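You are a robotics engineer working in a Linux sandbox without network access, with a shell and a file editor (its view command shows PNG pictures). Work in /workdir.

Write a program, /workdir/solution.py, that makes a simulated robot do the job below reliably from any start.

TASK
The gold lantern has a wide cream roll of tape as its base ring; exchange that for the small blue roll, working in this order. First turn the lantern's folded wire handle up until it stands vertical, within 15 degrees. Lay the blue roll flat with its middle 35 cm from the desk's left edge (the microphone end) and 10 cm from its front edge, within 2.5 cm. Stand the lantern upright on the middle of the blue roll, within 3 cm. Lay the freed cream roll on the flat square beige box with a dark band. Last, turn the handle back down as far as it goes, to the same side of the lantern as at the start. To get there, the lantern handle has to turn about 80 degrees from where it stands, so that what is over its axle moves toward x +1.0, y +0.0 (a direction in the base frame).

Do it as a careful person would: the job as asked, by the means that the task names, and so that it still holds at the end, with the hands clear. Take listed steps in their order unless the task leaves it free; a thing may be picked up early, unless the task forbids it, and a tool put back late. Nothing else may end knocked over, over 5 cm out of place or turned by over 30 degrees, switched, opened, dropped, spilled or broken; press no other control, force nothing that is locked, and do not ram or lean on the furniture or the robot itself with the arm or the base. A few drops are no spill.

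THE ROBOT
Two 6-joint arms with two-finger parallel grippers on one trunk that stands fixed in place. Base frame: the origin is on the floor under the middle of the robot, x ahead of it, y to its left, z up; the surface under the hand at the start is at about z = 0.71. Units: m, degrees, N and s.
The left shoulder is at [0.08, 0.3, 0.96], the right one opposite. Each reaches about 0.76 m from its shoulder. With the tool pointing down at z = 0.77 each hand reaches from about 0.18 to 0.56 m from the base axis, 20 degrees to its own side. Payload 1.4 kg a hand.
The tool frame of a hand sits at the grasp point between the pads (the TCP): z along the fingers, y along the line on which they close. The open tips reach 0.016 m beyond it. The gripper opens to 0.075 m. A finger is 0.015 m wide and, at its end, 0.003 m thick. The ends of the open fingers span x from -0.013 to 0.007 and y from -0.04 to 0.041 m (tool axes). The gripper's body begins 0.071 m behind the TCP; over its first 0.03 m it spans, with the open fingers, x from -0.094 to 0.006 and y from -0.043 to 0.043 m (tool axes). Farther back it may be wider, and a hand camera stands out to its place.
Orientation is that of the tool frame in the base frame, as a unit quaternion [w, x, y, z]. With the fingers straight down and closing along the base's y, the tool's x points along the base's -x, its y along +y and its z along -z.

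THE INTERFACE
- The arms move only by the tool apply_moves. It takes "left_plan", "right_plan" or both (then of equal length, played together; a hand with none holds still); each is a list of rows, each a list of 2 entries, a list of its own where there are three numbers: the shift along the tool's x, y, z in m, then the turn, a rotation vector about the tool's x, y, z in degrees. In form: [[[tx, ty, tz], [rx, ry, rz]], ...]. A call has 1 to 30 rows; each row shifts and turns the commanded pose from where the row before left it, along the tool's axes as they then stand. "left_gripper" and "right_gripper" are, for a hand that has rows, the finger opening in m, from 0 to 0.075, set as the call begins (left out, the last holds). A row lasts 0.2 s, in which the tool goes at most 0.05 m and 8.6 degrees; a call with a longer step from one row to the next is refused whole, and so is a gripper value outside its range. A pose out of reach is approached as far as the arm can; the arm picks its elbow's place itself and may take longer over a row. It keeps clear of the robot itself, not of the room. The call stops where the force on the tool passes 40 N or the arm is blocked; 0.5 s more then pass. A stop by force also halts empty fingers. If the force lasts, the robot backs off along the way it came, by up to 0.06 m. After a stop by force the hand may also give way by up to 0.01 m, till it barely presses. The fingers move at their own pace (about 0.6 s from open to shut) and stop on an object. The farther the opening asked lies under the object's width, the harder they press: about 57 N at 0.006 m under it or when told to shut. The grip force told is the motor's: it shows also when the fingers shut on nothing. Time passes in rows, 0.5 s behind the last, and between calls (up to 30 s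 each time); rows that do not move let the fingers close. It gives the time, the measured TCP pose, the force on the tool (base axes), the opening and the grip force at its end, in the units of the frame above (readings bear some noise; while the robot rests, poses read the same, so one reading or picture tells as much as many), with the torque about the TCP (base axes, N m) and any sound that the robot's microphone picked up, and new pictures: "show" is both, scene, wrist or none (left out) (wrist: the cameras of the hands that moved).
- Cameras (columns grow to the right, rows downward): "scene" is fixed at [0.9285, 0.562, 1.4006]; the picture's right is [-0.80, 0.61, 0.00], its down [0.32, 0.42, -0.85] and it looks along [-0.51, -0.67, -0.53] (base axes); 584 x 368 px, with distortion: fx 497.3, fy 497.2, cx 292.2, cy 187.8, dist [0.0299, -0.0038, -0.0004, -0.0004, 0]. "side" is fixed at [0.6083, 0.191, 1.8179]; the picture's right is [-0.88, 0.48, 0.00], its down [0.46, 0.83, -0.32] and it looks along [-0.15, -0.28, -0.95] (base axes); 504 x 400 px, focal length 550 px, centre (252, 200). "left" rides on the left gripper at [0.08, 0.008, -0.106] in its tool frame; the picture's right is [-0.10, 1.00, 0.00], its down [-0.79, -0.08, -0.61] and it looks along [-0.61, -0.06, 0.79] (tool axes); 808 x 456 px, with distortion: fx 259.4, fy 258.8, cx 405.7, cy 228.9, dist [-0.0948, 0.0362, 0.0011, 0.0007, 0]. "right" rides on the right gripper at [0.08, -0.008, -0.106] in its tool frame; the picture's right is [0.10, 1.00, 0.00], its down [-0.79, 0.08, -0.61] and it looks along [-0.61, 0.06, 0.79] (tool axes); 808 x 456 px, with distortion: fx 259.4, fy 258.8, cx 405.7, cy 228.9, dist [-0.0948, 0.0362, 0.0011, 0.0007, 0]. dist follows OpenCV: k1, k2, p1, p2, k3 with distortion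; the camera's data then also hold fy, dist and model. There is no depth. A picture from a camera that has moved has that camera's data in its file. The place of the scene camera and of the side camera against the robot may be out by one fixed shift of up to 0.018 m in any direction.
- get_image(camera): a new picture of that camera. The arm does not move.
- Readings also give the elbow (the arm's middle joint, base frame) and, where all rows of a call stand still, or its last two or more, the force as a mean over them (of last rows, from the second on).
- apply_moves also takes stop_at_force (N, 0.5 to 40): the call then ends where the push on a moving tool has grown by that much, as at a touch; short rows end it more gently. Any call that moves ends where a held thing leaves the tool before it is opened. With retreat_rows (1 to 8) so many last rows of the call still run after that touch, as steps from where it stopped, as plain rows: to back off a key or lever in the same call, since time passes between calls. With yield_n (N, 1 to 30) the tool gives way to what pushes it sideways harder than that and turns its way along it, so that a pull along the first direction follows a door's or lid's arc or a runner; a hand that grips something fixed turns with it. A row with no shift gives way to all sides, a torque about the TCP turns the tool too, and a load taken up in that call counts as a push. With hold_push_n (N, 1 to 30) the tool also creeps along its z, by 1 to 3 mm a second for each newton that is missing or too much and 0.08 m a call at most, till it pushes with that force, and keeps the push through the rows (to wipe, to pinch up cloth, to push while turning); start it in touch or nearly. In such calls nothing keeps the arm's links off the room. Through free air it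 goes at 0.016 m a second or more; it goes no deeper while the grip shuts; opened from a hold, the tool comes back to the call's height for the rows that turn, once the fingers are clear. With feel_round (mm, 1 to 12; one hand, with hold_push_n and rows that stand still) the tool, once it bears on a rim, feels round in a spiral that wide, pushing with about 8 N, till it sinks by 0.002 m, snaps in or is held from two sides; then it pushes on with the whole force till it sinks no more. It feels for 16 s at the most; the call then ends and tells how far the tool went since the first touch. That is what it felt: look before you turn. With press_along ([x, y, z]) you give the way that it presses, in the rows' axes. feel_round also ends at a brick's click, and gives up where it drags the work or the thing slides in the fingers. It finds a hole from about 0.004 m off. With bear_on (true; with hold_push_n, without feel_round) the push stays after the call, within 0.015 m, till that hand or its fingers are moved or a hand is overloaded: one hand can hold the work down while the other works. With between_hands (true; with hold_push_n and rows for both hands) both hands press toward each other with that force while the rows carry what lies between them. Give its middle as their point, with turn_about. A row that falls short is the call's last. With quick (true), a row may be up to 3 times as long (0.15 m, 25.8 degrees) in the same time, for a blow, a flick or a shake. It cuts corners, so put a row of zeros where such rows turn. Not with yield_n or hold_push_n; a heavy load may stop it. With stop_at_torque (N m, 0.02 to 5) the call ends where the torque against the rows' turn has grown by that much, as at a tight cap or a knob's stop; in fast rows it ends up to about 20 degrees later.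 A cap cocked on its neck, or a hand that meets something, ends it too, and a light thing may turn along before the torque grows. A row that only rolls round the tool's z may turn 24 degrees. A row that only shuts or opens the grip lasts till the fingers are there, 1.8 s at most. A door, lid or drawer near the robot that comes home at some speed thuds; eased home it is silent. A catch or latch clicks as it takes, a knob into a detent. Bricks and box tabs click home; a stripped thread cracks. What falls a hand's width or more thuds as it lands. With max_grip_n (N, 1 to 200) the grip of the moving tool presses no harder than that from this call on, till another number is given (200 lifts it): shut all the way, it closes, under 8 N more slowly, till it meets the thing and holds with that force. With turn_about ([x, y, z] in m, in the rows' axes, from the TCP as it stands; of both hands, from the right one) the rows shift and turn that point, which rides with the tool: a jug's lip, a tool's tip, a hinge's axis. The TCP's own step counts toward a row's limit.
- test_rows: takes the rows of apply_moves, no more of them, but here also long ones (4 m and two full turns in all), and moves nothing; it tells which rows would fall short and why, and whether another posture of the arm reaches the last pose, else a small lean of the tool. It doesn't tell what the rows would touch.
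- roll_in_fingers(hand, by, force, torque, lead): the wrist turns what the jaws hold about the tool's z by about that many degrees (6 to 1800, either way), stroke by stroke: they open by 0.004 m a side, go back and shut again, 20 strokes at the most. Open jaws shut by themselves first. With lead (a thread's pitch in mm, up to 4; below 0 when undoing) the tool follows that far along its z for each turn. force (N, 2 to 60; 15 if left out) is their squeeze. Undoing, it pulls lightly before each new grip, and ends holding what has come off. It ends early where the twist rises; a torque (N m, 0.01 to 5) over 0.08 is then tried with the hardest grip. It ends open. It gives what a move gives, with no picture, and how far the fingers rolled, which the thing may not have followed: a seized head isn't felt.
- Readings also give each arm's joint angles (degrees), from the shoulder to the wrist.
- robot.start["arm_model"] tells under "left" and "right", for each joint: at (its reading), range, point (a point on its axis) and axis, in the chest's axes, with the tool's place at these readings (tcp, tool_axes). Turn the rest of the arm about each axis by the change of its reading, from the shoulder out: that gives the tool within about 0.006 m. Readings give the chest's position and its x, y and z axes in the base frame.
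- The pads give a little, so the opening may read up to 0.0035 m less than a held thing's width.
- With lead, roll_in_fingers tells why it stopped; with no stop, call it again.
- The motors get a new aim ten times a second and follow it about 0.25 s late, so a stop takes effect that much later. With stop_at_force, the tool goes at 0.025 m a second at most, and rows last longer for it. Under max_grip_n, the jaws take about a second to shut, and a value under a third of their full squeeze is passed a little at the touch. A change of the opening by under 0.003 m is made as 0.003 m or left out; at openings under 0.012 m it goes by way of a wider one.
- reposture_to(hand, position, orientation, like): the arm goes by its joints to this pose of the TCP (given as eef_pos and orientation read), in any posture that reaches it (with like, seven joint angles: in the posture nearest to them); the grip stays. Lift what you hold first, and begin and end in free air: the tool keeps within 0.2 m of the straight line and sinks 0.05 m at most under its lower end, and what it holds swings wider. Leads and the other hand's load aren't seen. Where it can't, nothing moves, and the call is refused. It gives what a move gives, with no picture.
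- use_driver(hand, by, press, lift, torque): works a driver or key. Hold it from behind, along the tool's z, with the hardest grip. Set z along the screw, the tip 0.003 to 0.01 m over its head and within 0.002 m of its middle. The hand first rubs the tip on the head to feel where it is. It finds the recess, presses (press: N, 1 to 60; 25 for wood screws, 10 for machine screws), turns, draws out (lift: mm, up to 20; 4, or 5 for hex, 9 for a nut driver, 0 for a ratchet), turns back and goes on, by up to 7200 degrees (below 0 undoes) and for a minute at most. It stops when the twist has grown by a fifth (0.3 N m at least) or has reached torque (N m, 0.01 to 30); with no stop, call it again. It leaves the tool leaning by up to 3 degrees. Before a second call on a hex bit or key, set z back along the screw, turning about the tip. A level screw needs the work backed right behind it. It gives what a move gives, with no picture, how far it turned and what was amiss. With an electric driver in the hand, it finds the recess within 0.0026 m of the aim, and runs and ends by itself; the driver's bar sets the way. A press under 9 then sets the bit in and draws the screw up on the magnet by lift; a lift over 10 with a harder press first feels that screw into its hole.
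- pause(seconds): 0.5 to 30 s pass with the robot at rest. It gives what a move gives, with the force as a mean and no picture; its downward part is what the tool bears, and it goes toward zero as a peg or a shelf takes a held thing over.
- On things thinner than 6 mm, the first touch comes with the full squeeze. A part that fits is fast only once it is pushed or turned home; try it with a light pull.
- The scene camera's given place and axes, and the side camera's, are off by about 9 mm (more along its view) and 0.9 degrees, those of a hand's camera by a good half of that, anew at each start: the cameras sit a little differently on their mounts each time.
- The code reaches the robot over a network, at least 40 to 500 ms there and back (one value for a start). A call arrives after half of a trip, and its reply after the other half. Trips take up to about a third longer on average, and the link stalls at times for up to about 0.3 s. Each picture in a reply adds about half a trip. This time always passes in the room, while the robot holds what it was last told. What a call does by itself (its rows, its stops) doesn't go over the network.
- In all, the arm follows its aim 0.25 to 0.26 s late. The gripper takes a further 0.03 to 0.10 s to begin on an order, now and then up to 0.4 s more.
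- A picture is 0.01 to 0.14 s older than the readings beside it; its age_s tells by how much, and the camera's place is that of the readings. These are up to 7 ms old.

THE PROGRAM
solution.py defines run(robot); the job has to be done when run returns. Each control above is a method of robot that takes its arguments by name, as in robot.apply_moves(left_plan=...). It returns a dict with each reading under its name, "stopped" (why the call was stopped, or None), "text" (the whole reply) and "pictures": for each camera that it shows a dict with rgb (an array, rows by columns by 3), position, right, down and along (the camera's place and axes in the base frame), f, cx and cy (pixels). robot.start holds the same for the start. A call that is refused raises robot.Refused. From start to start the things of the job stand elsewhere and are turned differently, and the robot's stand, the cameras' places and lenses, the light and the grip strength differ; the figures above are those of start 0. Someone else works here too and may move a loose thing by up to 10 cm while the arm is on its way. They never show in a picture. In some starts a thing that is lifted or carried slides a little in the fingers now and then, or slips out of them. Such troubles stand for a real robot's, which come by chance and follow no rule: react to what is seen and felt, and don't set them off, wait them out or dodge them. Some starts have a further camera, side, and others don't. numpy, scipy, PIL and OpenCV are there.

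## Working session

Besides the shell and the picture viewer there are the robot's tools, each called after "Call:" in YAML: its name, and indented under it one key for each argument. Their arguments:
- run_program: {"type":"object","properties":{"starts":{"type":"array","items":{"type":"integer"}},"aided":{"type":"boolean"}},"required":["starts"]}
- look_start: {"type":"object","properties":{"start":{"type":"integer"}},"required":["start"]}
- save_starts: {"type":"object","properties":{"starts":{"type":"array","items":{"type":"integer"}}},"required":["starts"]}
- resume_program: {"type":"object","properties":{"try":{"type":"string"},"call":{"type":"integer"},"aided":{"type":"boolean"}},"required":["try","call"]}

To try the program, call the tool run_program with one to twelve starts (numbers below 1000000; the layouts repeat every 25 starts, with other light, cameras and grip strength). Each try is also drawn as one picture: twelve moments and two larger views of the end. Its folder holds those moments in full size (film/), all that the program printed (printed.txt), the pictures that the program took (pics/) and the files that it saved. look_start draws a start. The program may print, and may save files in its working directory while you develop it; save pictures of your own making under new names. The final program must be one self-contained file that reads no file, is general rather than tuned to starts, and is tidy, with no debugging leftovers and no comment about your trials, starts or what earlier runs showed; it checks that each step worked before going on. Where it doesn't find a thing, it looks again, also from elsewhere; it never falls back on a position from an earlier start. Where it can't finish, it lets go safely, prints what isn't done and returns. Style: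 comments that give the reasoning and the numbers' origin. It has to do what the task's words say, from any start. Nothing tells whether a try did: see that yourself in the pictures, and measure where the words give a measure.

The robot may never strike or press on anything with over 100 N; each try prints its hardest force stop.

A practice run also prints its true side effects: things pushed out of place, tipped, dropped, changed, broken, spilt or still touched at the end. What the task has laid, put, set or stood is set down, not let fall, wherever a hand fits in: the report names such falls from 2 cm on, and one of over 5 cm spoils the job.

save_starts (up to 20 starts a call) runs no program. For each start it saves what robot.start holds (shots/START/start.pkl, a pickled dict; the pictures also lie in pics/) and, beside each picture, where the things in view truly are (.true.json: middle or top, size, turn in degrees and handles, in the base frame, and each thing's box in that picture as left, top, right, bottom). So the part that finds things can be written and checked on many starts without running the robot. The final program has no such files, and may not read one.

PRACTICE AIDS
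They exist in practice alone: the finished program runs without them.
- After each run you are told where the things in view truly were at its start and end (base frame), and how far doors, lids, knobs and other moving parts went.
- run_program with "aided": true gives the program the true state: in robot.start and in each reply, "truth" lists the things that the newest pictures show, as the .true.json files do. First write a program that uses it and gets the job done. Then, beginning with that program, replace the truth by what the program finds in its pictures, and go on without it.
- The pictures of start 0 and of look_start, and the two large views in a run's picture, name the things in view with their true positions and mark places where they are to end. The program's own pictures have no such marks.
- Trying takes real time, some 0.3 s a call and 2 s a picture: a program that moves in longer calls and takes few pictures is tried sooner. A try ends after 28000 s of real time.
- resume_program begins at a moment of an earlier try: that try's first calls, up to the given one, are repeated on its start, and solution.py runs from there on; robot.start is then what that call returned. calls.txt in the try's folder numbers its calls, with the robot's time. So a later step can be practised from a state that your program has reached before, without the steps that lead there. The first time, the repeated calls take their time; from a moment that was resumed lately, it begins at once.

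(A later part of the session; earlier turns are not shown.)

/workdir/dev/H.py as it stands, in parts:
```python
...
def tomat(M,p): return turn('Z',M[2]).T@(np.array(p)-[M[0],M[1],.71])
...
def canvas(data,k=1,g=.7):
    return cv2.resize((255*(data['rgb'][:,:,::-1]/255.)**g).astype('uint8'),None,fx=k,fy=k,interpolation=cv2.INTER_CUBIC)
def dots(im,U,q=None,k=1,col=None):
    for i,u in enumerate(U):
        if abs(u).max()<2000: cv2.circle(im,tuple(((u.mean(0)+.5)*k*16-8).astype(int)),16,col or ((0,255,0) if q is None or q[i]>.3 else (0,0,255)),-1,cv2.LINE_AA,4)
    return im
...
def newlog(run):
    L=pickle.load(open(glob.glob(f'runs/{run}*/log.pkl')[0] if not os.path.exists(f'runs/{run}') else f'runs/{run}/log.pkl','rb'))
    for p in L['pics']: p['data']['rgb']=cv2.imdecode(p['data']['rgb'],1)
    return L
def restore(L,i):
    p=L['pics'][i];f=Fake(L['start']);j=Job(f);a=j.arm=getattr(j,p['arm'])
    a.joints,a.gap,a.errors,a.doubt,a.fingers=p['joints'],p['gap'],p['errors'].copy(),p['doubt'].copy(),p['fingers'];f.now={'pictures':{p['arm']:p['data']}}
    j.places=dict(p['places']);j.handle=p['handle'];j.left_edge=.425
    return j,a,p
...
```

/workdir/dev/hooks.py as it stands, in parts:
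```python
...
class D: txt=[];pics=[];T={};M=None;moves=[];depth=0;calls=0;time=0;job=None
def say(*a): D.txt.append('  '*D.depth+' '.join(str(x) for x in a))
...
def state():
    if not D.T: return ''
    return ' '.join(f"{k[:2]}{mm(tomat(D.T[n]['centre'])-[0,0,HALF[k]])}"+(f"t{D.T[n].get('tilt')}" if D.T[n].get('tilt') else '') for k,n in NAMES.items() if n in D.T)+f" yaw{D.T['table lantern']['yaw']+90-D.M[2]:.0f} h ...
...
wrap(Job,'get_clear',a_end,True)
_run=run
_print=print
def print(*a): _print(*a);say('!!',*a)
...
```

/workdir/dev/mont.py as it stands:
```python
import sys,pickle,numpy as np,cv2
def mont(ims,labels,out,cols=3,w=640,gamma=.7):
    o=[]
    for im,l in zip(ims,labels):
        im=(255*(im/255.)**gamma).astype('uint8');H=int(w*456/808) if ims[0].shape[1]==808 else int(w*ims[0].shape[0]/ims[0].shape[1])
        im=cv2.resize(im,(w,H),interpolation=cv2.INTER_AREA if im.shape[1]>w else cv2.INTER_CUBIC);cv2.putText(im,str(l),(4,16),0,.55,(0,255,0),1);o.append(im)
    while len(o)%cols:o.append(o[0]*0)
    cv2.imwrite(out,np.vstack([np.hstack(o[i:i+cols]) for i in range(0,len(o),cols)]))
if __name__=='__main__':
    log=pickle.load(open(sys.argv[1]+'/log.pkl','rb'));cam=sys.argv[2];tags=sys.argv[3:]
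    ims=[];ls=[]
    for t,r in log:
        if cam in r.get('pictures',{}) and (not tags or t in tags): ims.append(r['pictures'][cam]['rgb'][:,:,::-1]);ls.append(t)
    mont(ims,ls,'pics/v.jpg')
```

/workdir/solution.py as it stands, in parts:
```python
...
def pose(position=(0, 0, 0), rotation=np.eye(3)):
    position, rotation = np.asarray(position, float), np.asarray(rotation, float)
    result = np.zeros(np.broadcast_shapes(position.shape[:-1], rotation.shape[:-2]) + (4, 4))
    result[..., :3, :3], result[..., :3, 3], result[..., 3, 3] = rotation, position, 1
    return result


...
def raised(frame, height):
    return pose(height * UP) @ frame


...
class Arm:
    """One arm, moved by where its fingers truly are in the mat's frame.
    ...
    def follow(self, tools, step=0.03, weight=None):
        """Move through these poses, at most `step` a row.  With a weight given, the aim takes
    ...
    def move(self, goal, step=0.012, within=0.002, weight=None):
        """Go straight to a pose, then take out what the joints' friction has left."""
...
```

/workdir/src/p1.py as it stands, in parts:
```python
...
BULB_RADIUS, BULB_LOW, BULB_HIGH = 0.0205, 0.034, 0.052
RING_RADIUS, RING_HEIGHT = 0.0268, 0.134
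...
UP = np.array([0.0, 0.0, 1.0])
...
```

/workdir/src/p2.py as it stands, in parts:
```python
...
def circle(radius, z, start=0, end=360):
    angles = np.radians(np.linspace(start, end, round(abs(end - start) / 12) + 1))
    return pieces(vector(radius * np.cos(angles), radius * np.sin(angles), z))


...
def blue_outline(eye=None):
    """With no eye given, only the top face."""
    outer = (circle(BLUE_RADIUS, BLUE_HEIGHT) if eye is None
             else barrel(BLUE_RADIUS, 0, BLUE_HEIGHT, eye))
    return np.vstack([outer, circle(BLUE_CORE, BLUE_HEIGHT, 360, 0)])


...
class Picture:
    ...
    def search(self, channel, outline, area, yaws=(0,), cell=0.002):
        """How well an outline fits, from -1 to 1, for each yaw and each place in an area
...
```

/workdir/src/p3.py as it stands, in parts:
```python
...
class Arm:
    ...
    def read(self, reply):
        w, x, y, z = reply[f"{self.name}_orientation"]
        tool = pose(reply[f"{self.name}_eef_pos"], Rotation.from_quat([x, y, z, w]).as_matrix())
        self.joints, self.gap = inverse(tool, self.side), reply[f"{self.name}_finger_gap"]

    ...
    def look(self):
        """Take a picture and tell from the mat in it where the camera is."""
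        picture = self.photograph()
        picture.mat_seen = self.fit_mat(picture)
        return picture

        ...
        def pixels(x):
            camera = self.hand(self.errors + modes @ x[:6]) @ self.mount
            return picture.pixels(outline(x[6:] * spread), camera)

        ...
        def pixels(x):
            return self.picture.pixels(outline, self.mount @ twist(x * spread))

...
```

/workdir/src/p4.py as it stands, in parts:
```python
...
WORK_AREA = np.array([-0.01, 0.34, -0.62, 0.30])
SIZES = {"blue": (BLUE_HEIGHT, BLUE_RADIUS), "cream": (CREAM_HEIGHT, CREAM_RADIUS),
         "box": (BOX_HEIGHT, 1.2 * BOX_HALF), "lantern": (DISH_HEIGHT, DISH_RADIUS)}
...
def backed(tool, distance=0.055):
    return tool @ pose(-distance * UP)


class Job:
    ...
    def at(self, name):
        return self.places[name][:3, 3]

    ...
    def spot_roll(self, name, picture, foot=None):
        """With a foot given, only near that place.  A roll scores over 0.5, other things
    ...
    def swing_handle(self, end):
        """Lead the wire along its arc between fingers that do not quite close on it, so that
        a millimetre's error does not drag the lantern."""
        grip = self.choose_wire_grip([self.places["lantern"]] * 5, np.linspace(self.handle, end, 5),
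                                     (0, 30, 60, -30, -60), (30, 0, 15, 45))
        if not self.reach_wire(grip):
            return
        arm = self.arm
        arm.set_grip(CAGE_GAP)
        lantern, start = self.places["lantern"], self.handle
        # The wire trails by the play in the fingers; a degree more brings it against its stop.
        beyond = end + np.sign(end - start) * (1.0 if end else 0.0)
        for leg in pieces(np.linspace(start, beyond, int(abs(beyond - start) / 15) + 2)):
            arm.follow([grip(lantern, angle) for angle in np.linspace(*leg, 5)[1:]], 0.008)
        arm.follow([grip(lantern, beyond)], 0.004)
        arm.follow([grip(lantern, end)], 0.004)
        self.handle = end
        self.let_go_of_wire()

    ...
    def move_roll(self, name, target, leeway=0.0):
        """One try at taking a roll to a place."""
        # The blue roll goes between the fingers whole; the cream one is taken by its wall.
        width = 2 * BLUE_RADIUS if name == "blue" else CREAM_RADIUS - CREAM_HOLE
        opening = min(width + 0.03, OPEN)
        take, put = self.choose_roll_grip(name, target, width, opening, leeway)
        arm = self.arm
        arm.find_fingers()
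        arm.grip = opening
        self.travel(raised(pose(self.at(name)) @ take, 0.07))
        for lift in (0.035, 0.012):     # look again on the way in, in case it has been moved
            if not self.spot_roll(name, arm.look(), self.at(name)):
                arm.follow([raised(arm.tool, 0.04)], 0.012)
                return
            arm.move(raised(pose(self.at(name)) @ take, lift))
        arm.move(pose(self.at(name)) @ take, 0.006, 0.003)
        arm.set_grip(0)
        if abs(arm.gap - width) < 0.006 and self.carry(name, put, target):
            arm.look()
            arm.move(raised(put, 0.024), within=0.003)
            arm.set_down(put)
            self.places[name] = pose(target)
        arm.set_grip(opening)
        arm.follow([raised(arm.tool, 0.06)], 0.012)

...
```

```bash
cd /workdir; cat dev/H.py; ls runs/016_start33 runs/016_start33/pics | head -30
```

```text
import sys,os,time,pickle,glob;sys.path.insert(0,'/workdir');sys.path.insert(0,'/workdir/dev');os.chdir('/workdir')
exec(compile(''.join(open(f).read() for f in sorted(glob.glob('src/p?.py'))),'sol','exec'))
from mont import mont
np.set_printoptions(precision=3,suppress=True,linewidth=190)
def mat_of(T):
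    L=T['table lantern'];yaw=L['yaw']+90
    return np.r_[(np.r_[L['centre'][:2],0]-turn('Z',yaw)@[.108,-.128,0])[:2],yaw]
def tomat(M,p): return turn('Z',M[2]).T@(np.array(p)-[M[0],M[1],.71])
class Fake:
    def __init__(s,start): s.start=start
    def get_image(s,camera): return s.now
def oldlog(run,h):
    log=pickle.load(open(f'runs/{run}/log.pkl','rb'));s=log[0][1];T={t['name']:t for t in s['truth']};M=mat_of(T)
    f=Fake(s);a=Arm(f,h);a.assume_mat(M+[.01,-.01,1])
    for tag,r in log[1:]:
        T.update({t['name']:t for t in r.get('truth') or []})
        if h in r.get('pictures',{}) and h+'_eef_pos' in r:
            f.apply_moves=lambda **k:r;a.send([]);f.now=r
            yield tag,a,r['pictures'][h],M,T
def canvas(data,k=1,g=.7):
    return cv2.resize((255*(data['rgb'][:,:,::-1]/255.)**g).astype('uint8'),None,fx=k,fy=k,interpolation=cv2.INTER_CUBIC)
def dots(im,U,q=None,k=1,col=None):
    for i,u in enumerate(U):
        if abs(u).max()<2000: cv2.circle(im,tuple(((u.mean(0)+.5)*k*16-8).astype(int)),16,col or ((0,255,0) if q is None or q[i]>.3 else (0,0,255)),-1,cv2.LINE_AA,4)
    return im
def ortho(pic,data,area,z,cell):
    xs=np.arange(area[1],area[0],-cell);ys=np.arange(area[3],area[2],-cell)
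    u=pic.pixels(vector(xs[:,None],ys,z)).astype('f4')
    return cv2.remap(canvas(data),u[...,0],u[...,1],cv2.INTER_CUBIC)
def newlog(run):
    L=pickle.load(open(glob.glob(f'runs/{run}*/log.pkl')[0] if not os.path.exists(f'runs/{run}') else f'runs/{run}/log.pkl','rb'))
    for p in L['pics']: p['data']['rgb']=cv2.imdecode(p['data']['rgb'],1)
    return L
def restore(L,i):
    p=L['pics'][i];f=Fake(L['start']);j=Job(f);a=j.arm=getattr(j,p['arm'])
    a.joints,a.gap,a.errors,a.doubt,a.fingers=p['joints'],p['gap'],p['errors'].copy(),p['doubt'].copy(),p['fingers'];f.now={'pictures':{p['arm']:p['data']}}
    j.places=dict(p['places']);j.handle=p['handle'];j.left_edge=.425
    return j,a,p
def true_lantern(L,p):
    T=p['T'];M=L['M'];t=T['table lantern'];return pose(tomat(M,t['centre'])-[0,0,.067],turn('Z',t['yaw']+90-M[2])),T['lantern handle']['now']
runs/016_start33:
calls.txt
film
film.png
log.pkl
log.txt
pics
printed.txt
solution.py

runs/016_start33/pics:
000_left.json
000_left.png
000_right.json
000_right.png
000_scene.json
000_scene.png
000_side.json
000_side.png
004_right.json
004_right.png
007_left.json
007_left.png
009_left.json
009_left.png
013_right.json
013_right.png
015_right.json
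015_right.png
019_right.json
```

```bash
cd /workdir; cat > /tmp/a.py <<'E'
exec(open('/workdir/dev/H.py').read())
L=newlog('016_start33')
ims=[]
for i in (8,9):
    j,a,p=restore(L,i);pic=a.look()
    im=canvas(p['data'],1);im[np.isnan(pic.blue)]//=2
    dots(im,pic.pixels(blue_outline()+j.at('blue')))
    ims.append(im[:,150:660])
cv2.imwrite('/tmp/a.png',np.hstack(ims))
E
python3 /tmp/a.py
```

```text
(no output)
```

View /tmp/a.png

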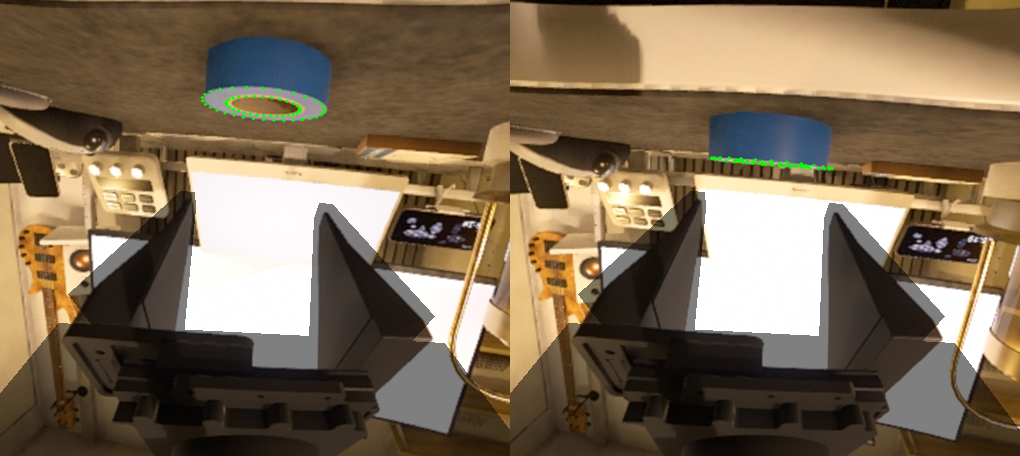

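```bash
cd /workdir; awk '/>move_lantern/,/>find cream/' runs/016_start32/log.txt | grep -vE "^\s*(route)" | cut -c1-190; echo; awk '/>move_roll cream/,/>find cream/' runs/016_start40/log.txt | cut -c1-190; echo; grep -h -E "^\s+down" runs/01[3-6]_*/log.txt | python3 -c "
import sys,re
for l in sys.stdin:
    a=[int(x) for x in re.search(r'down \[(.*?)\]',l)[1].split()];g=int(re.search(r'goal \[(.*?)\]',l)[1])
    print('L' if g>150 else 'r',a[-1]-g,end='; ')
"
```

```text
>move_lantern #61 t124.3
  fingers 8 0.57 [2 -4 -4] [ 0.4  0.2 -0.1]
  pic13 r mat 47 jump[1 -1 -1][ 0.2 -0.1 -0.2] tcp[63 -130 237] q[ 57.   3. 147. -27.  54. -61.]
  lantern [109 -125 29] err[0 1 1] tilt 1.1 yaw -2.4 h -1.1 sup [0.43 0.45 0.16] 0.81/0.60 true t0 y0 h-1.1
  move [90 -131 228] miss [5 1 3 2 2] 
  pic14 r mat 40 jump[0 0 -1][-0.  -0.2 -0. ] tcp[91 -130 228] q[ 52.  10. 145. -35.  52. -65.]
  lantern [109 -126 29] err[0 1 1] tilt 1.0 yaw -3.4 h -1.1 sup [0.43 0.22 0.21] 0.81/0.60 true t0 y0 h-1.1
  move [115 -132 221] miss [0] 
  grip 0 gap 0.007 bl[103 74 0] cr[108 -128 3] bo[214 -257 3] la[110 -124 29]t1 yaw-6 h-2.5
  move [115 -131 233] miss [6 5 5] 
  pic15 r mat 24 jump[3 0 1][ 0.1  0.4 -0.3] tcp[120 73 241] q[ 62.  31. 111. -26.  41. -72.]
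  lantern [134 90 49] err[0 3 2] tilt 6.6 yaw 18.8 h -2.2 sup [0.4  0.08 0.15] 0.81/0.60 true t7 y14 h-2.5
  move [113 68 229] miss [9 5 2] 
  pic16 r mat 34 jump[-1 0 -1][-0.1 -0.2 -0.1] tcp[112 70 230] q[ 62.  30. 109. -15.  38. -69.]
  lantern [111 73 34] err[4 3 -1] tilt 2.1 yaw 23.4 h -3.4 sup [0.24 0.81 0.15] 0.81/0.60 true t1 y15 h-2.5
  move [112 62 229] miss [2] 
  down [231 230 228 231 227 223 221 217 217 216] goal [217] bl[103 74 1] cr[108 -128 3] bo[214 -257 3] la[108 71 19]t1 yaw11 h-1.3
  grip 0.045 gap 0.0448 bl[103 74 0] cr[108 -128 3] bo[214 -257 3] la[108 72 19] yaw11 h-1.2
= [  0.014   0.    -35.     72.      0.     90.   ] bl[103 74 0] cr[108 -128 3] bo[214 -257 3] la[108 72 19] yaw11 h-1.2
>find lantern #87 t166.1
  pic17 r mat 78 jump[-1 0 3][-0.3  0.3  0.2] tcp[19 38 259] q[53. 33. 64. 71.  5. 23.]
  lantern [110 73 21] err[2 0 2] tilt 0.9 yaw 5.9 h 0.5 sup [0.44 0.8  0.17] 0.81/0.65 true t0 y11 h-1.2
>find cream #89 t170.3

>move_roll cream 0.02 #92 t154.2
  fingers 11 0.71 [6 1 -3] [ 0.3  0.1 -0.1]
  route to [103 -80 91] room [41 41 48] dev [0] cpu 0.0
  pic20 r mat 55 jump[1 -3 1][ 0.1 -0.1 -0.1] tcp[104 -81 87] q[ 36.  30. 113.   4.  18.  34.]
  spot cream True 0.85 sup 0.46 [108 -127 3] err[0 1 0]
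  move [104 -80 56] miss [4 2 4 3 2] 
  pic21 r mat 47 jump[-1 1 -1][-0.1 -0.1  0. ] tcp[105 -78 56] q[ 36.  35. 115.  -4.  18.  35.]
  spot cream True 0.77 sup 0.48 [108 -127 3] err[0 1 0]
  move [104 -80 33] miss [1] 
  move [104 -80 21] miss [2] 
  grip 0 gap 0.0188 bl[102 77 0] cr[107 -126 4] bo[255 -129 3] la[106 76 19] yaw20 h1.7
  move [104 -80 60] miss [8 1] 
  route to [251 -81 60] room [43 40 40] dev [0] cpu 0.0
  pic22 r mat 28 jump[2 2 0][-0.2  0.1  0.1] tcp[247 -76 58] q[26. 57. 72. 14. 13. 26.]
  move [251 -81 59] miss [4 2] 
  down [53 60 59 59 54 51 45 39 39 38] goal [35] bl[102 77 0] cr[257 -127 21]t4 bo[255 -129 3] la[106 76 19] yaw20 h1.7
  !! moved masking tape [0 -1 -4] call 111
  grip 0.048 gap 0.0476 bl[102 77 0] cr[257 -128 17] bo[255 -129 3] la[106 76 19] yaw20 h1.7
= [ 0.03 35.    0.    0.    0.    0.  ] bl[102 77 0] cr[257 -128 17] bo[255 -129 3] la[106 76 19] yaw20 h1.7
>find cream #113 t182.9
Traceback (most recent call last):
  File "<string>", line 4, in <module>
    a=[int(x) for x in re.search(r'down \[(.*?)\]',l)[1].split()];g=int(re.search(r'goal \[(.*?)\]',l)[1])
                                                                        ~~~~~~~~~~~~~~~~~~~~~~~~~~~~~~^^^
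TypeError: 'NoneType' object is not subscriptable
```

```bash
cd /workdir; python3 - <<'E'
s=open('src/p4.py').read()
s=s.replace("(1.0 if end else 0.0)","(1.5 if end else 0.0)")
s=s.replace("""        # The wire trails by the play in the fingers; a degree more brings it against its stop.
""","""        # The wire trails by its play in the fingers, so they go a little past its stop.
""")
old=s[s.index("        for lift in (0.035, 0.012):     # look again"):s.index("        arm.move(pose(self.at(name)) @ take, 0.006, 0.003)")]
new='''        # Look again on the way in, in case it has been moved.  The camera of a flat hand soon
        # comes too low to see the roll's top.
        for lift in (0.035, 0.012):
            high = (arm.tool @ arm.mount)[2, 3] > self.at(name)[2] + SIZES[name][0] + 0.022
            if high and not self.spot_roll(name, arm.look(), self.at(name)):
                arm.follow([raised(arm.tool, 0.04)], 0.012)
                return
            arm.move(raised(pose(self.at(name)) @ take, lift))
'''
s=s.replace(old,new)
open('src/p4.py','w').write(s)
h=open('dev/hooks.py').read()
h=h.replace("_run=run\n",'''FAKE=globals().get('FAKE')
if FAKE=='lantern':
    _fo=Arm.follow
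    def _f(s,tools,*a,**k):
        if s.weight and len(tools)>20 and not getattr(D,'faked',0):
            D.faked=1;fr=.15+.8*np.random.default_rng(int(s.robot.start['pictures']['left']['rgb'].sum())).random()
            _fo(s,tools[:int(len(tools)*fr)],*a,**k);s.grip=.02;t=s.tool
            _fo(s,[backed(t,.045)],.044,0.0);s.grip=0;_fo(s,[raised(backed(t,.02),.01)],.01);say('!! faked',round(fr,2),state());return False
        return _fo(s,tools,*a,**k)
    Arm.follow=_f
_run=run
''')
open('dev/hooks.py','w').write(h)
E
cat > dev/build.sh <<'E'
#!/bin/bash
cd /workdir
if [ "$1" = final ]; then cat src/p?.py > solution.py; else (cat src/p?.py; echo "FAKE='${2:-}'"; cat dev/hooks.py) > solution.py; fi
python3 -c "import ast;ast.parse(open('solution.py').read())" && wc -l solution.py
E
grep -n TRUE_MAT dev/hooks.py; dev/build.sh 0 lantern
```

```text
1383 solution.py
```

Call:
run_program:
  starts: [25,26,27,58]
  aided: true

```text
start 25: the program ran to its end; ended at 267 s after 157 calls; force stops 0; side effects: none; picture: runs/017_start25/film.png
truly, at the start (base frame, m): lantern handle middle [0.408, -0.12, 0.787], turned to 80.0 degrees (shut -80.0, open 80.0); insulating tape middle [0.493, -0.254, 0.722], turned 162.0 degrees; desk left side top [0.52, 0.12, 0.71], turned -90.0 degrees; table lantern middle [0.5, -0.12, 0.805], turned -90.0 degrees; masking tape middle [0.5, -0.12, 0.725], turned -90.0 degrees; sealed box of bass strings middle [0.643, -0.351, 0.72], turned -91.0 degrees; microphone mute button middle [0.521, 0.241, 0.893], slid to -0.0 (shut 0.0, open 0.002); microphone middle [0.514, 0.224, 0.86], turned to -0.0 degrees (shut -10.0, open 45.0); microphone arm middle [0.535, 0.346, 0.813], turned to 0.0 degrees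 (shut -50.0, open 15.0); lantern dial middle [0.5, -0.12, 0.876], turned to 120.0 degrees (shut 0.0, open 180.0); microphone forearm middle [0.606, 0.34, 0.884], turned to -0.0 degrees (shut -40.0, open 60.0); felt desk mat middle [0.563, -0.342, 0.711], turned -90.0 degrees; headset middle [0.6, 0.485, 0.801], turned -90.0 degrees; palm pad middle [0.479, -0.59, 0.72]; thumb ball middle [0.597, -0.569, 0.74], turned to -0.0 degrees (shut 0.0, open 360.0); steel tumbler middle [0.711, 0.106, 0.796], turned -90.0 degrees
truly, at the end (base frame, m): lantern handle middle [0.419, 0.03, 0.778], turned to 80.0 degrees (shut -80.0, open 80.0); insulating tape middle [0.494, 0.081, 0.719], turned 162.0 degrees; desk left side top [0.52, 0.12, 0.71], turned -90.0 degrees; table lantern middle [0.498, 0.078, 0.796], turned -59.0 degrees; masking tape middle [0.646, -0.352, 0.739], turned -91.0 degrees; sealed box of bass strings middle [0.643, -0.351, 0.72], turned -91.0 degrees; microphone mute button middle [0.521, 0.241, 0.893], slid to -0.0 (shut 0.0, open 0.002); microphone arm middle [0.535, 0.346, 0.813], turned to 0.0 degrees (shut -50.0, open 15.0); microphone middle [0.514, 0.224, 0.86], turned to -0.0 degrees (shut -10.0, open 45.0); microphone forearm middle [0.606, 0.34, 0.884], turned to -0.0 degrees (shut -40.0, open 60.0); lantern dial middle [0.498, 0.078, 0.867], turned to 120.0 degrees (shut 0.0, open 180.0); felt desk mat middle [0.563, -0.342, 0.711], turned -90.0 degrees; headset middle [0.6, 0.485, 0.801], turned -90.0 degrees
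truly, parts that move: lantern handle turns from -80 (shut) to 80 (open) degrees: 80 at the start, -0.1 to 80 on the way, 80 at the end; microphone mute button slides from 0 (shut) to 2 (open) mm: -0 at the start, -0 to -0 on the way, -0 at the end; microphone turns from -10 (shut) to 45 (open) degrees: -0 at the start, -0 to -0 on the way, -0 at the end; microphone arm turns from -50 (shut) to 15 (open) degrees: 0 at the start, 0 to 0 on the way, 0 at the end; lantern dial turns from 0 (shut) to 180 (open) degrees: 120 at the start, 120 to 120 on the way, 120 at the end; microphone forearm turns from -40 (shut) to 60 (open) degrees: -0 at the start, -0 to -0 on the way, -0 at the end; thumb ball turns from 0 (shut) to 360 (open) degrees: -0 at the start, -0 to -0 on the way, -0 at the end; small monitor turns from 0 (shut) to 20 (open) degrees: -0 at the start, -0 to -0 on the way, -0 at the end

start 26: the program ran to its end; ended at 299 s after 160 calls; force stops 0; side effects: none; picture: runs/017_start26/film.png
truly, at the start (base frame, m): lantern handle middle [0.408, -0.12, 0.787], turned to 80.0 degrees (shut -80.0, open 80.0); insulating tape middle [0.44, -0.368, 0.722], turned -141.0 degrees; desk left side top [0.52, 0.12, 0.71], turned -90.0 degrees; table lantern middle [0.5, -0.12, 0.805], turned -90.0 degrees; masking tape middle [0.5, -0.12, 0.725], turned -90.0 degrees; sealed box of bass strings middle [0.623, -0.358, 0.72], turned -128.0 degrees; microphone mute button middle [0.521, 0.241, 0.893], slid to -0.0 (shut 0.0, open 0.002); microphone middle [0.514, 0.224, 0.86], turned to -0.0 degrees (shut -10.0, open 45.0); microphone arm middle [0.535, 0.346, 0.813], turned to 0.0 degrees (shut -50.0, open 15.0); lantern dial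 middle [0.5, -0.12, 0.876], turned to 120.0 degrees (shut 0.0, open 180.0); microphone forearm middle [0.606, 0.34, 0.884], turned to -0.0 degrees (shut -40.0, open 60.0); felt desk mat middle [0.563, -0.342, 0.711], turned -90.0 degrees; headset middle [0.6, 0.485, 0.801], turned -90.0 degrees; palm pad middle [0.479, -0.59, 0.72]; thumb ball middle [0.597, -0.569, 0.74], turned to -0.0 degrees (shut 0.0, open 360.0); steel tumbler middle [0.711, 0.106, 0.796], turned -90.0 degrees
truly, at the end (base frame, m): lantern handle middle [0.49, 0.014, 0.845], turned to 3.1 degrees (shut -80.0, open 80.0); insulating tape middle [0.487, 0.085, 0.719], turned -101.0 degrees; desk left side top [0.52, 0.12, 0.71], turned -90.0 degrees; table lantern middle [0.497, -0.002, 0.789], turned -74.0 degrees; masking tape middle [0.5, -0.12, 0.725], turned -90.0 degrees; sealed box of bass strings middle [0.623, -0.358, 0.72], turned -128.0 degrees; microphone mute button middle [0.521, 0.241, 0.893], slid to -0.0 (shut 0.0, open 0.002); lantern dial middle [0.495, 0.019, 0.857], turned to 120.0 degrees (shut 0.0, open 180.0); microphone arm middle [0.535, 0.346, 0.813], turned to 0.0 degrees (shut -50.0, open 15.0); microphone middle [0.514, 0.224, 0.86], turned to -0.0 degrees (shut -10.0, open 45.0); microphone forearm middle [0.606, 0.34, 0.884], turned to -0.0 degrees (shut -40.0, open 60.0); felt desk mat middle [0.563, -0.342, 0.711], turned -90.0 degrees; headset middle [0.6, 0.485, 0.801], turned -90.0 degrees
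truly, parts that move: lantern handle turns from -80 (shut) to 80 (open) degrees: 80 at the start, -1.3 to 80 on the way, 3.1 at the end; microphone mute button slides from 0 (shut) to 2 (open) mm: -0 at the start, -0 to -0 on the way, -0 at the end; microphone turns from -10 (shut) to 45 (open) degrees: -0 at the start, -0 to -0 on the way, -0 at the end; microphone arm turns from -50 (shut) to 15 (open) degrees: 0 at the start, 0 to 0 on the way, 0 at the end; lantern dial turns from 0 (shut) to 180 (open) degrees: 120 at the start, 120 to 120 on the way, 120 at the end; microphone forearm turns from -40 (shut) to 60 (open) degrees: -0 at the start, -0 to -0 on the way, -0 at the end; thumb ball turns from 0 (shut) to 360 (open) degrees: -0 at the start, -0 to -0 on the way, -0 at the end; small monitor turns from 0 (shut) to 20 (open) degrees: -0 at the start, -0 to -0 on the way, -0 at the end
Trouble: the lantern is not to be seen.
Trouble: the lantern is not to be seen.
Trouble: the lantern is not to be seen.
Not done: stand the lantern on the blue roll; lay the cream roll on the box; turn the handle back down.

start 27: the program ran to its end; ended at 286 s after 163 calls; force stops 0; side effects: none; picture: runs/017_start27/film.png
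truly, at the start (base frame, m): lantern handle middle [0.358, -0.12, 0.787], turned to 80.0 degrees (shut -80.0, open 80.0); insulating tape middle [0.41, -0.317, 0.722], turned -1.0 degrees; desk left side top [0.47, 0.12, 0.71], turned -90.0 degrees; table lantern middle [0.45, -0.12, 0.805], turned -90.0 degrees; masking tape middle [0.45, -0.12, 0.725], turned -90.0 degrees; sealed box of bass strings middle [0.558, -0.311, 0.72], turned 11.0 degrees; microphone mute button middle [0.471, 0.241, 0.893], slid to -0.0 (shut 0.0, open 0.002); microphone middle [0.464, 0.224, 0.86], turned to -0.0 degrees (shut -10.0, open 45.0); microphone arm middle [0.485, 0.346, 0.813], turned to 0.0 degrees (shut -50.0, open 15.0); microphone forearm middle [0.556, 0.34, 0.884], turned to -0.0 degrees (shut -40.0, open 60.0); lantern dial middle [0.45, -0.12, 0.876], turned to 120.0 degrees (shut 0.0, open 180.0); felt desk mat middle [0.513, -0.342, 0.711], turned -90.0 degrees; headset middle [0.55, 0.485, 0.801], turned -90.0 degrees; small monitor middle [0.728, -0.318, 0.846], turned to -0.0 degrees (shut 0.0, open 20.0); palm pad middle [0.429, -0.59, 0.72]; thumb ball middle [0.547, -0.569, 0.74], turned to -0.0 degrees (shut 0.0, open 360.0)
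truly, at the end (base frame, m): lantern handle middle [0.362, 0.051, 0.778], turned to 80.0 degrees (shut -80.0, open 80.0); insulating tape middle [0.443, 0.081, 0.719], turned 47.0 degrees; desk left side top [0.47, 0.12, 0.71], turned -90.0 degrees; table lantern middle [0.449, 0.082, 0.796], turned -70.0 degrees; masking tape middle [0.559, -0.308, 0.739], turned -91.0 degrees; sealed box of bass strings middle [0.559, -0.312, 0.72], turned 11.0 degrees; microphone mute button middle [0.471, 0.241, 0.893], slid to -0.0 (shut 0.0, open 0.002); microphone arm middle [0.485, 0.346, 0.813], turned to 0.0 degrees (shut -50.0, open 15.0); microphone forearm middle [0.556, 0.34, 0.884], turned to -0.0 degrees (shut -40.0, open 60.0); microphone middle [0.464, 0.224, 0.86], turned to -0.0 degrees (shut -10.0, open 45.0); lantern dial middle [0.449, 0.082, 0.867], turned to 120.0 degrees (shut 0.0, open 180.0); felt desk mat middle [0.513, -0.342, 0.711], turned -90.0 degrees; headset middle [0.55, 0.485, 0.801], turned -90.0 degrees; small monitor middle [0.728, -0.318, 0.846], turned to -0.0 degrees (shut 0.0, open 20.0)
truly, parts that move: lantern handle turns from -80 (shut) to 80 (open) degrees: 80 at the start, -1.9 to 80 on the way, 80 at the end; microphone mute button slides from 0 (shut) to 2 (open) mm: -0 at the start, -0 to -0 on the way, -0 at the end; microphone turns from -10 (shut) to 45 (open) degrees: -0 at the start, -0 to -0 on the way, -0 at the end; microphone arm turns from -50 (shut) to 15 (open) degrees: 0 at the start, 0 to 0 on the way, 0 at the end; microphone forearm turns from -40 (shut) to 60 (open) degrees: -0 at the start, -0 to -0 on the way, -0 at the end; lantern dial turns from 0 (shut) to 180 (open) degrees: 120 at the start, 120 to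 120 on the way, 120 at the end; small monitor turns from 0 (shut) to 20 (open) degrees: -0 at the start, -0 to -0 on the way, -0 at the end; thumb ball turns from 0 (shut) to 360 (open) degrees: -0 at the start, -0 to -0 on the way, -0 at the end

start 58: the program ran to its end; ended at 251 s after 135 calls; force stops 0; side effects: none; picture: runs/017_start58/film.png
truly, at the start (base frame, m): lantern handle middle [0.55, 0.027, 0.787], turned to 80.0 degrees (shut -80.0, open 80.0); insulating tape middle [0.728, -0.105, 0.722], turned 6.0 degrees; desk left side top [0.46, 0.276, 0.71], turned -45.0 degrees; table lantern middle [0.615, 0.092, 0.805], turned -45.0 degrees; masking tape middle [0.615, 0.092, 0.725], turned -45.0 degrees; sealed box of bass strings middle [0.761, 0.148, 0.72], turned -126.0 degrees; microphone middle [0.382, 0.345, 0.86], turned to -0.0 degrees (shut -10.0, open 45.0); microphone arm middle [0.311, 0.446, 0.813], turned to 0.0 degrees (shut -50.0, open 15.0); microphone forearm middle [0.365, 0.492, 0.884], turned to -0.0 degrees (shut -40.0, open 60.0); headset middle [0.258, 0.59, 0.801], turned -45.0 degrees; steel tumbler middle [0.605, 0.401, 0.796], turned -45.0 degrees; lantern dial middle [0.615, 0.092, 0.876], turned to 120.0 degrees (shut 0.0, open 180.0); desk drawer middle [0.539, 0.285, 0.588], slid to 0.0 (shut 0.0, open 0.21)
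truly, at the end (base frame, m): lantern handle middle [0.528, 0.179, 0.846], turned to -3.0 degrees (shut -80.0, open 80.0); insulating tape middle [0.459, 0.226, 0.72], turned 4.0 degrees; desk left side top [0.46, 0.276, 0.71], turned -45.0 degrees; table lantern middle [0.515, 0.183, 0.789], turned -40.0 degrees; masking tape middle [0.615, 0.092, 0.725], turned -45.0 degrees; sealed box of bass strings middle [0.761, 0.149, 0.72], turned -126.0 degrees; microphone mute button middle [0.375, 0.362, 0.893], slid to -0.0 (shut 0.0, open 0.002); microphone forearm middle [0.365, 0.492, 0.884], turned to -0.0 degrees (shut -40.0, open 60.0); microphone middle [0.382, 0.345, 0.86], turned to -0.0 degrees (shut -10.0, open 45.0); microphone arm middle [0.311, 0.446, 0.813], turned to 0.0 degrees (shut -50.0, open 15.0); headset middle [0.258, 0.59, 0.801], turned -45.0 degrees; lantern dial middle [0.527, 0.173, 0.859], turned to 120.0 degrees (shut 0.0, open 180.0); steel tumbler middle [0.605, 0.401, 0.796], turned -45.0 degrees
truly, parts that move: lantern handle turns from -80 (shut) to 80 (open) degrees: 80 at the start, -3.6 to 80 on the way, -3 at the end; microphone turns from -10 (shut) to 45 (open) degrees: -0 at the start, -0 to -0 on the way, -0 at the end; microphone arm turns from -50 (shut) to 15 (open) degrees: 0 at the start, 0 to 0 on the way, 0 at the end; microphone forearm turns from -40 (shut) to 60 (open) degrees: -0 at the start, -0 to -0 on the way, -0 at the end; lantern dial turns from 0 (shut) to 180 (open) degrees: 120 at the start, 120 to 120 on the way, 120 at the end; desk drawer slides from 0 (shut) to 210 (open) mm: 0 at the start, 0 to 0 on the way, 0 at the end; microphone mute button slides from 0 (shut) to 2 (open) mm: -0 at the start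, -0 to -0 on the way, -0 at the end; small monitor turns from 0 (shut) to 20 (open) degrees: -0 at the start, -0 to -0 on the way, -0 at the end
Trouble: the lantern is not to be seen.
Trouble: the lantern is not to be seen.
Trouble: the lantern is not to be seen.
Not done: stand the lantern on the blue roll; lay the cream roll on the box; turn the handle back down.
```

```bash
cd /workdir; grep -h faked runs/017_*/log.txt; cat > /tmp/a.py <<'E'
exec(open('/workdir/dev/H.py').read())
def glow(picture,outline):
    s,pl=picture.search(picture.light,outline,WORK_AREA);s=(s+picture.search(-picture.gold,outline,WORK_AREA)[0])/2
    return s[0],pl[0]
for run in sys.argv[1:]:
    L=newlog(run);out=[];n=0
    for i,p in enumerate(L['pics']):
        if 'find' not in p['stack'] and 'find_mat' not in p['stack']: continue
        j,a,p=restore(L,i)
        if 'camera' not in p: continue
        pic=a.look();T=p['T'];t=T['table lantern']
        c=tomat(L['M'],t['centre']);u=pic.pixels(c[None])[0]
        if not(100<u[0]<700 and 30<u[1]<300): continue
        if t['tilt']>5:
            n+=1
            if n>6: continue
        lift=.02*UP
        R,pl=glow(pic,circle(RING_RADIUS,RING_HEIGHT)+lift);B,_=glow(pic,circle(BULB_RADIUS+.001,(BULB_LOW+BULB_HIGH)/2)+lift)
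        if R.shape!=B.shape: print('shape',R.shape,B.shape);m=np.minimum(R.shape,B.shape);R=R[:m[0],:m[1]];B=B[:m[0],:m[1]];pl=pl[:m[0],:m[1]]
        S=(B+maximum_filter(R,37))/2;k=np.unravel_index(S.argmax(),S.shape)
        near=abs(pl-pl[k]).max(-1)<.037;r=pl[near][R[near].argmax()]
        d=(r-pl[k])[:2];td=(tomat(L['M'],T['lantern dial']['centre'])-c)[:2]/.071*.091
        out.append(f"{i}: t{t['tilt']} up {((R+B)/2).max():.2f} lean {S.max():.2f} d{(d*1e3).round()} true{(td*1e3).round()}")
    print(run,*out,sep='\n  ')
E
python3 /tmp/a.py 017_start26 017_start58 016_start33 2>&1 | head -70
```

```text
  !! faked 0.77 bl[102 73 0] cr[108 -128 3] bo[251 -359 3] la[96 19 44]t5 yaw1 h0.1
  !! faked 0.47 bl[95 77 0] cr[108 -128 3] bo[231 -366 3] la[105 -10 12]t18 yaw16 h3.1
  !! faked 0.56 bl[101 73 0] cr[108 -128 3] bo[216 -319 3] la[91 -10 34]t6 yaw56 h4.3
  !! faked 0.71 bl[92 76 0] cr[108 -128 3] bo[252 -191 3] la[101 9 21]t10 yaw6 h-3.6
017_start26
  3: t0 up 0.76 lean 0.77 d[2. 2.] true[0. 0.]
  6: t0 up 0.79 lean 0.80 d[2. 2.] true[0. 0.]
  7: t0 up 0.57 lean 0.59 d[16. 20.] true[0. 0.]
  11: t0 up 0.24 lean 0.39 d[-24.   0.] true[0. 0.]
  15: t0 up 0.21 lean 0.39 d[34. 36.] true[0. 0.]
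  16: t0 up 0.75 lean 0.77 d[4. 0.] true[0. 0.]
  19: t18 up 0.51 lean 0.68 d[-6. 30.] true[-3. 27.]
  20: t18 up 0.45 lean 0.60 d[-6. 28.] true[-3. 27.]
  21: t18 up 0.44 lean 0.65 d[-10.  24.] true[-3. 27.]
  22: t18 up 0.45 lean 0.59 d[-8. 28.] true[-3. 27.]
  23: t18 up 0.34 lean 0.49 d[-12.  24.] true[-3. 27.]
  24: t18 up 0.39 lean 0.68 d[-6. 28.] true[-3. 27.]
017_start58
  4: t0 up 0.69 lean 0.69 d[0. 0.] true[0. 0.]
  7: t0 up 0.65 lean 0.69 d[-8.  0.] true[0. 0.]
  8: t0 up 0.34 lean 0.36 d[-12.  36.] true[0. 0.]
  11: t0 up 0.26 lean 0.42 d[-36. -36.] true[0. 0.]
  12: t0 up 0.62 lean 0.62 d[0. 0.] true[0. 0.]
  15: t12 up 0.37 lean 0.55 d[-10. -24.] true[  2. -20.]
  16: t12 up 0.44 lean 0.57 d[-14. -20.] true[  2. -20.]
  17: t12 up 0.32 lean 0.50 d[-12. -32.] true[  2. -20.]
  18: t12 up 0.37 lean 0.42 d[ -8. -34.] true[  2. -20.]
  19: t12 up 0.24 lean 0.35 d[-36.  36.] true[  2. -20.]
  20: t12 up 0.44 lean 0.51 d[-14. -20.] true[  2. -20.]
016_start33
  3: t0 up 0.60 lean 0.62 d[-4. -4.] true[0. 0.]
  6: t0 up 0.66 lean 0.69 d[-4.  0.] true[0. 0.]
  7: t0 up 0.29 lean 0.37 d[-8. 36.] true[0. 0.]
  10: t0 up 0.21 lean 0.24 d[ 28. -10.] true[0. 0.]
  22: t0 up 0.21 lean 0.25 d[36.  6.] true[0. 0.]
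```

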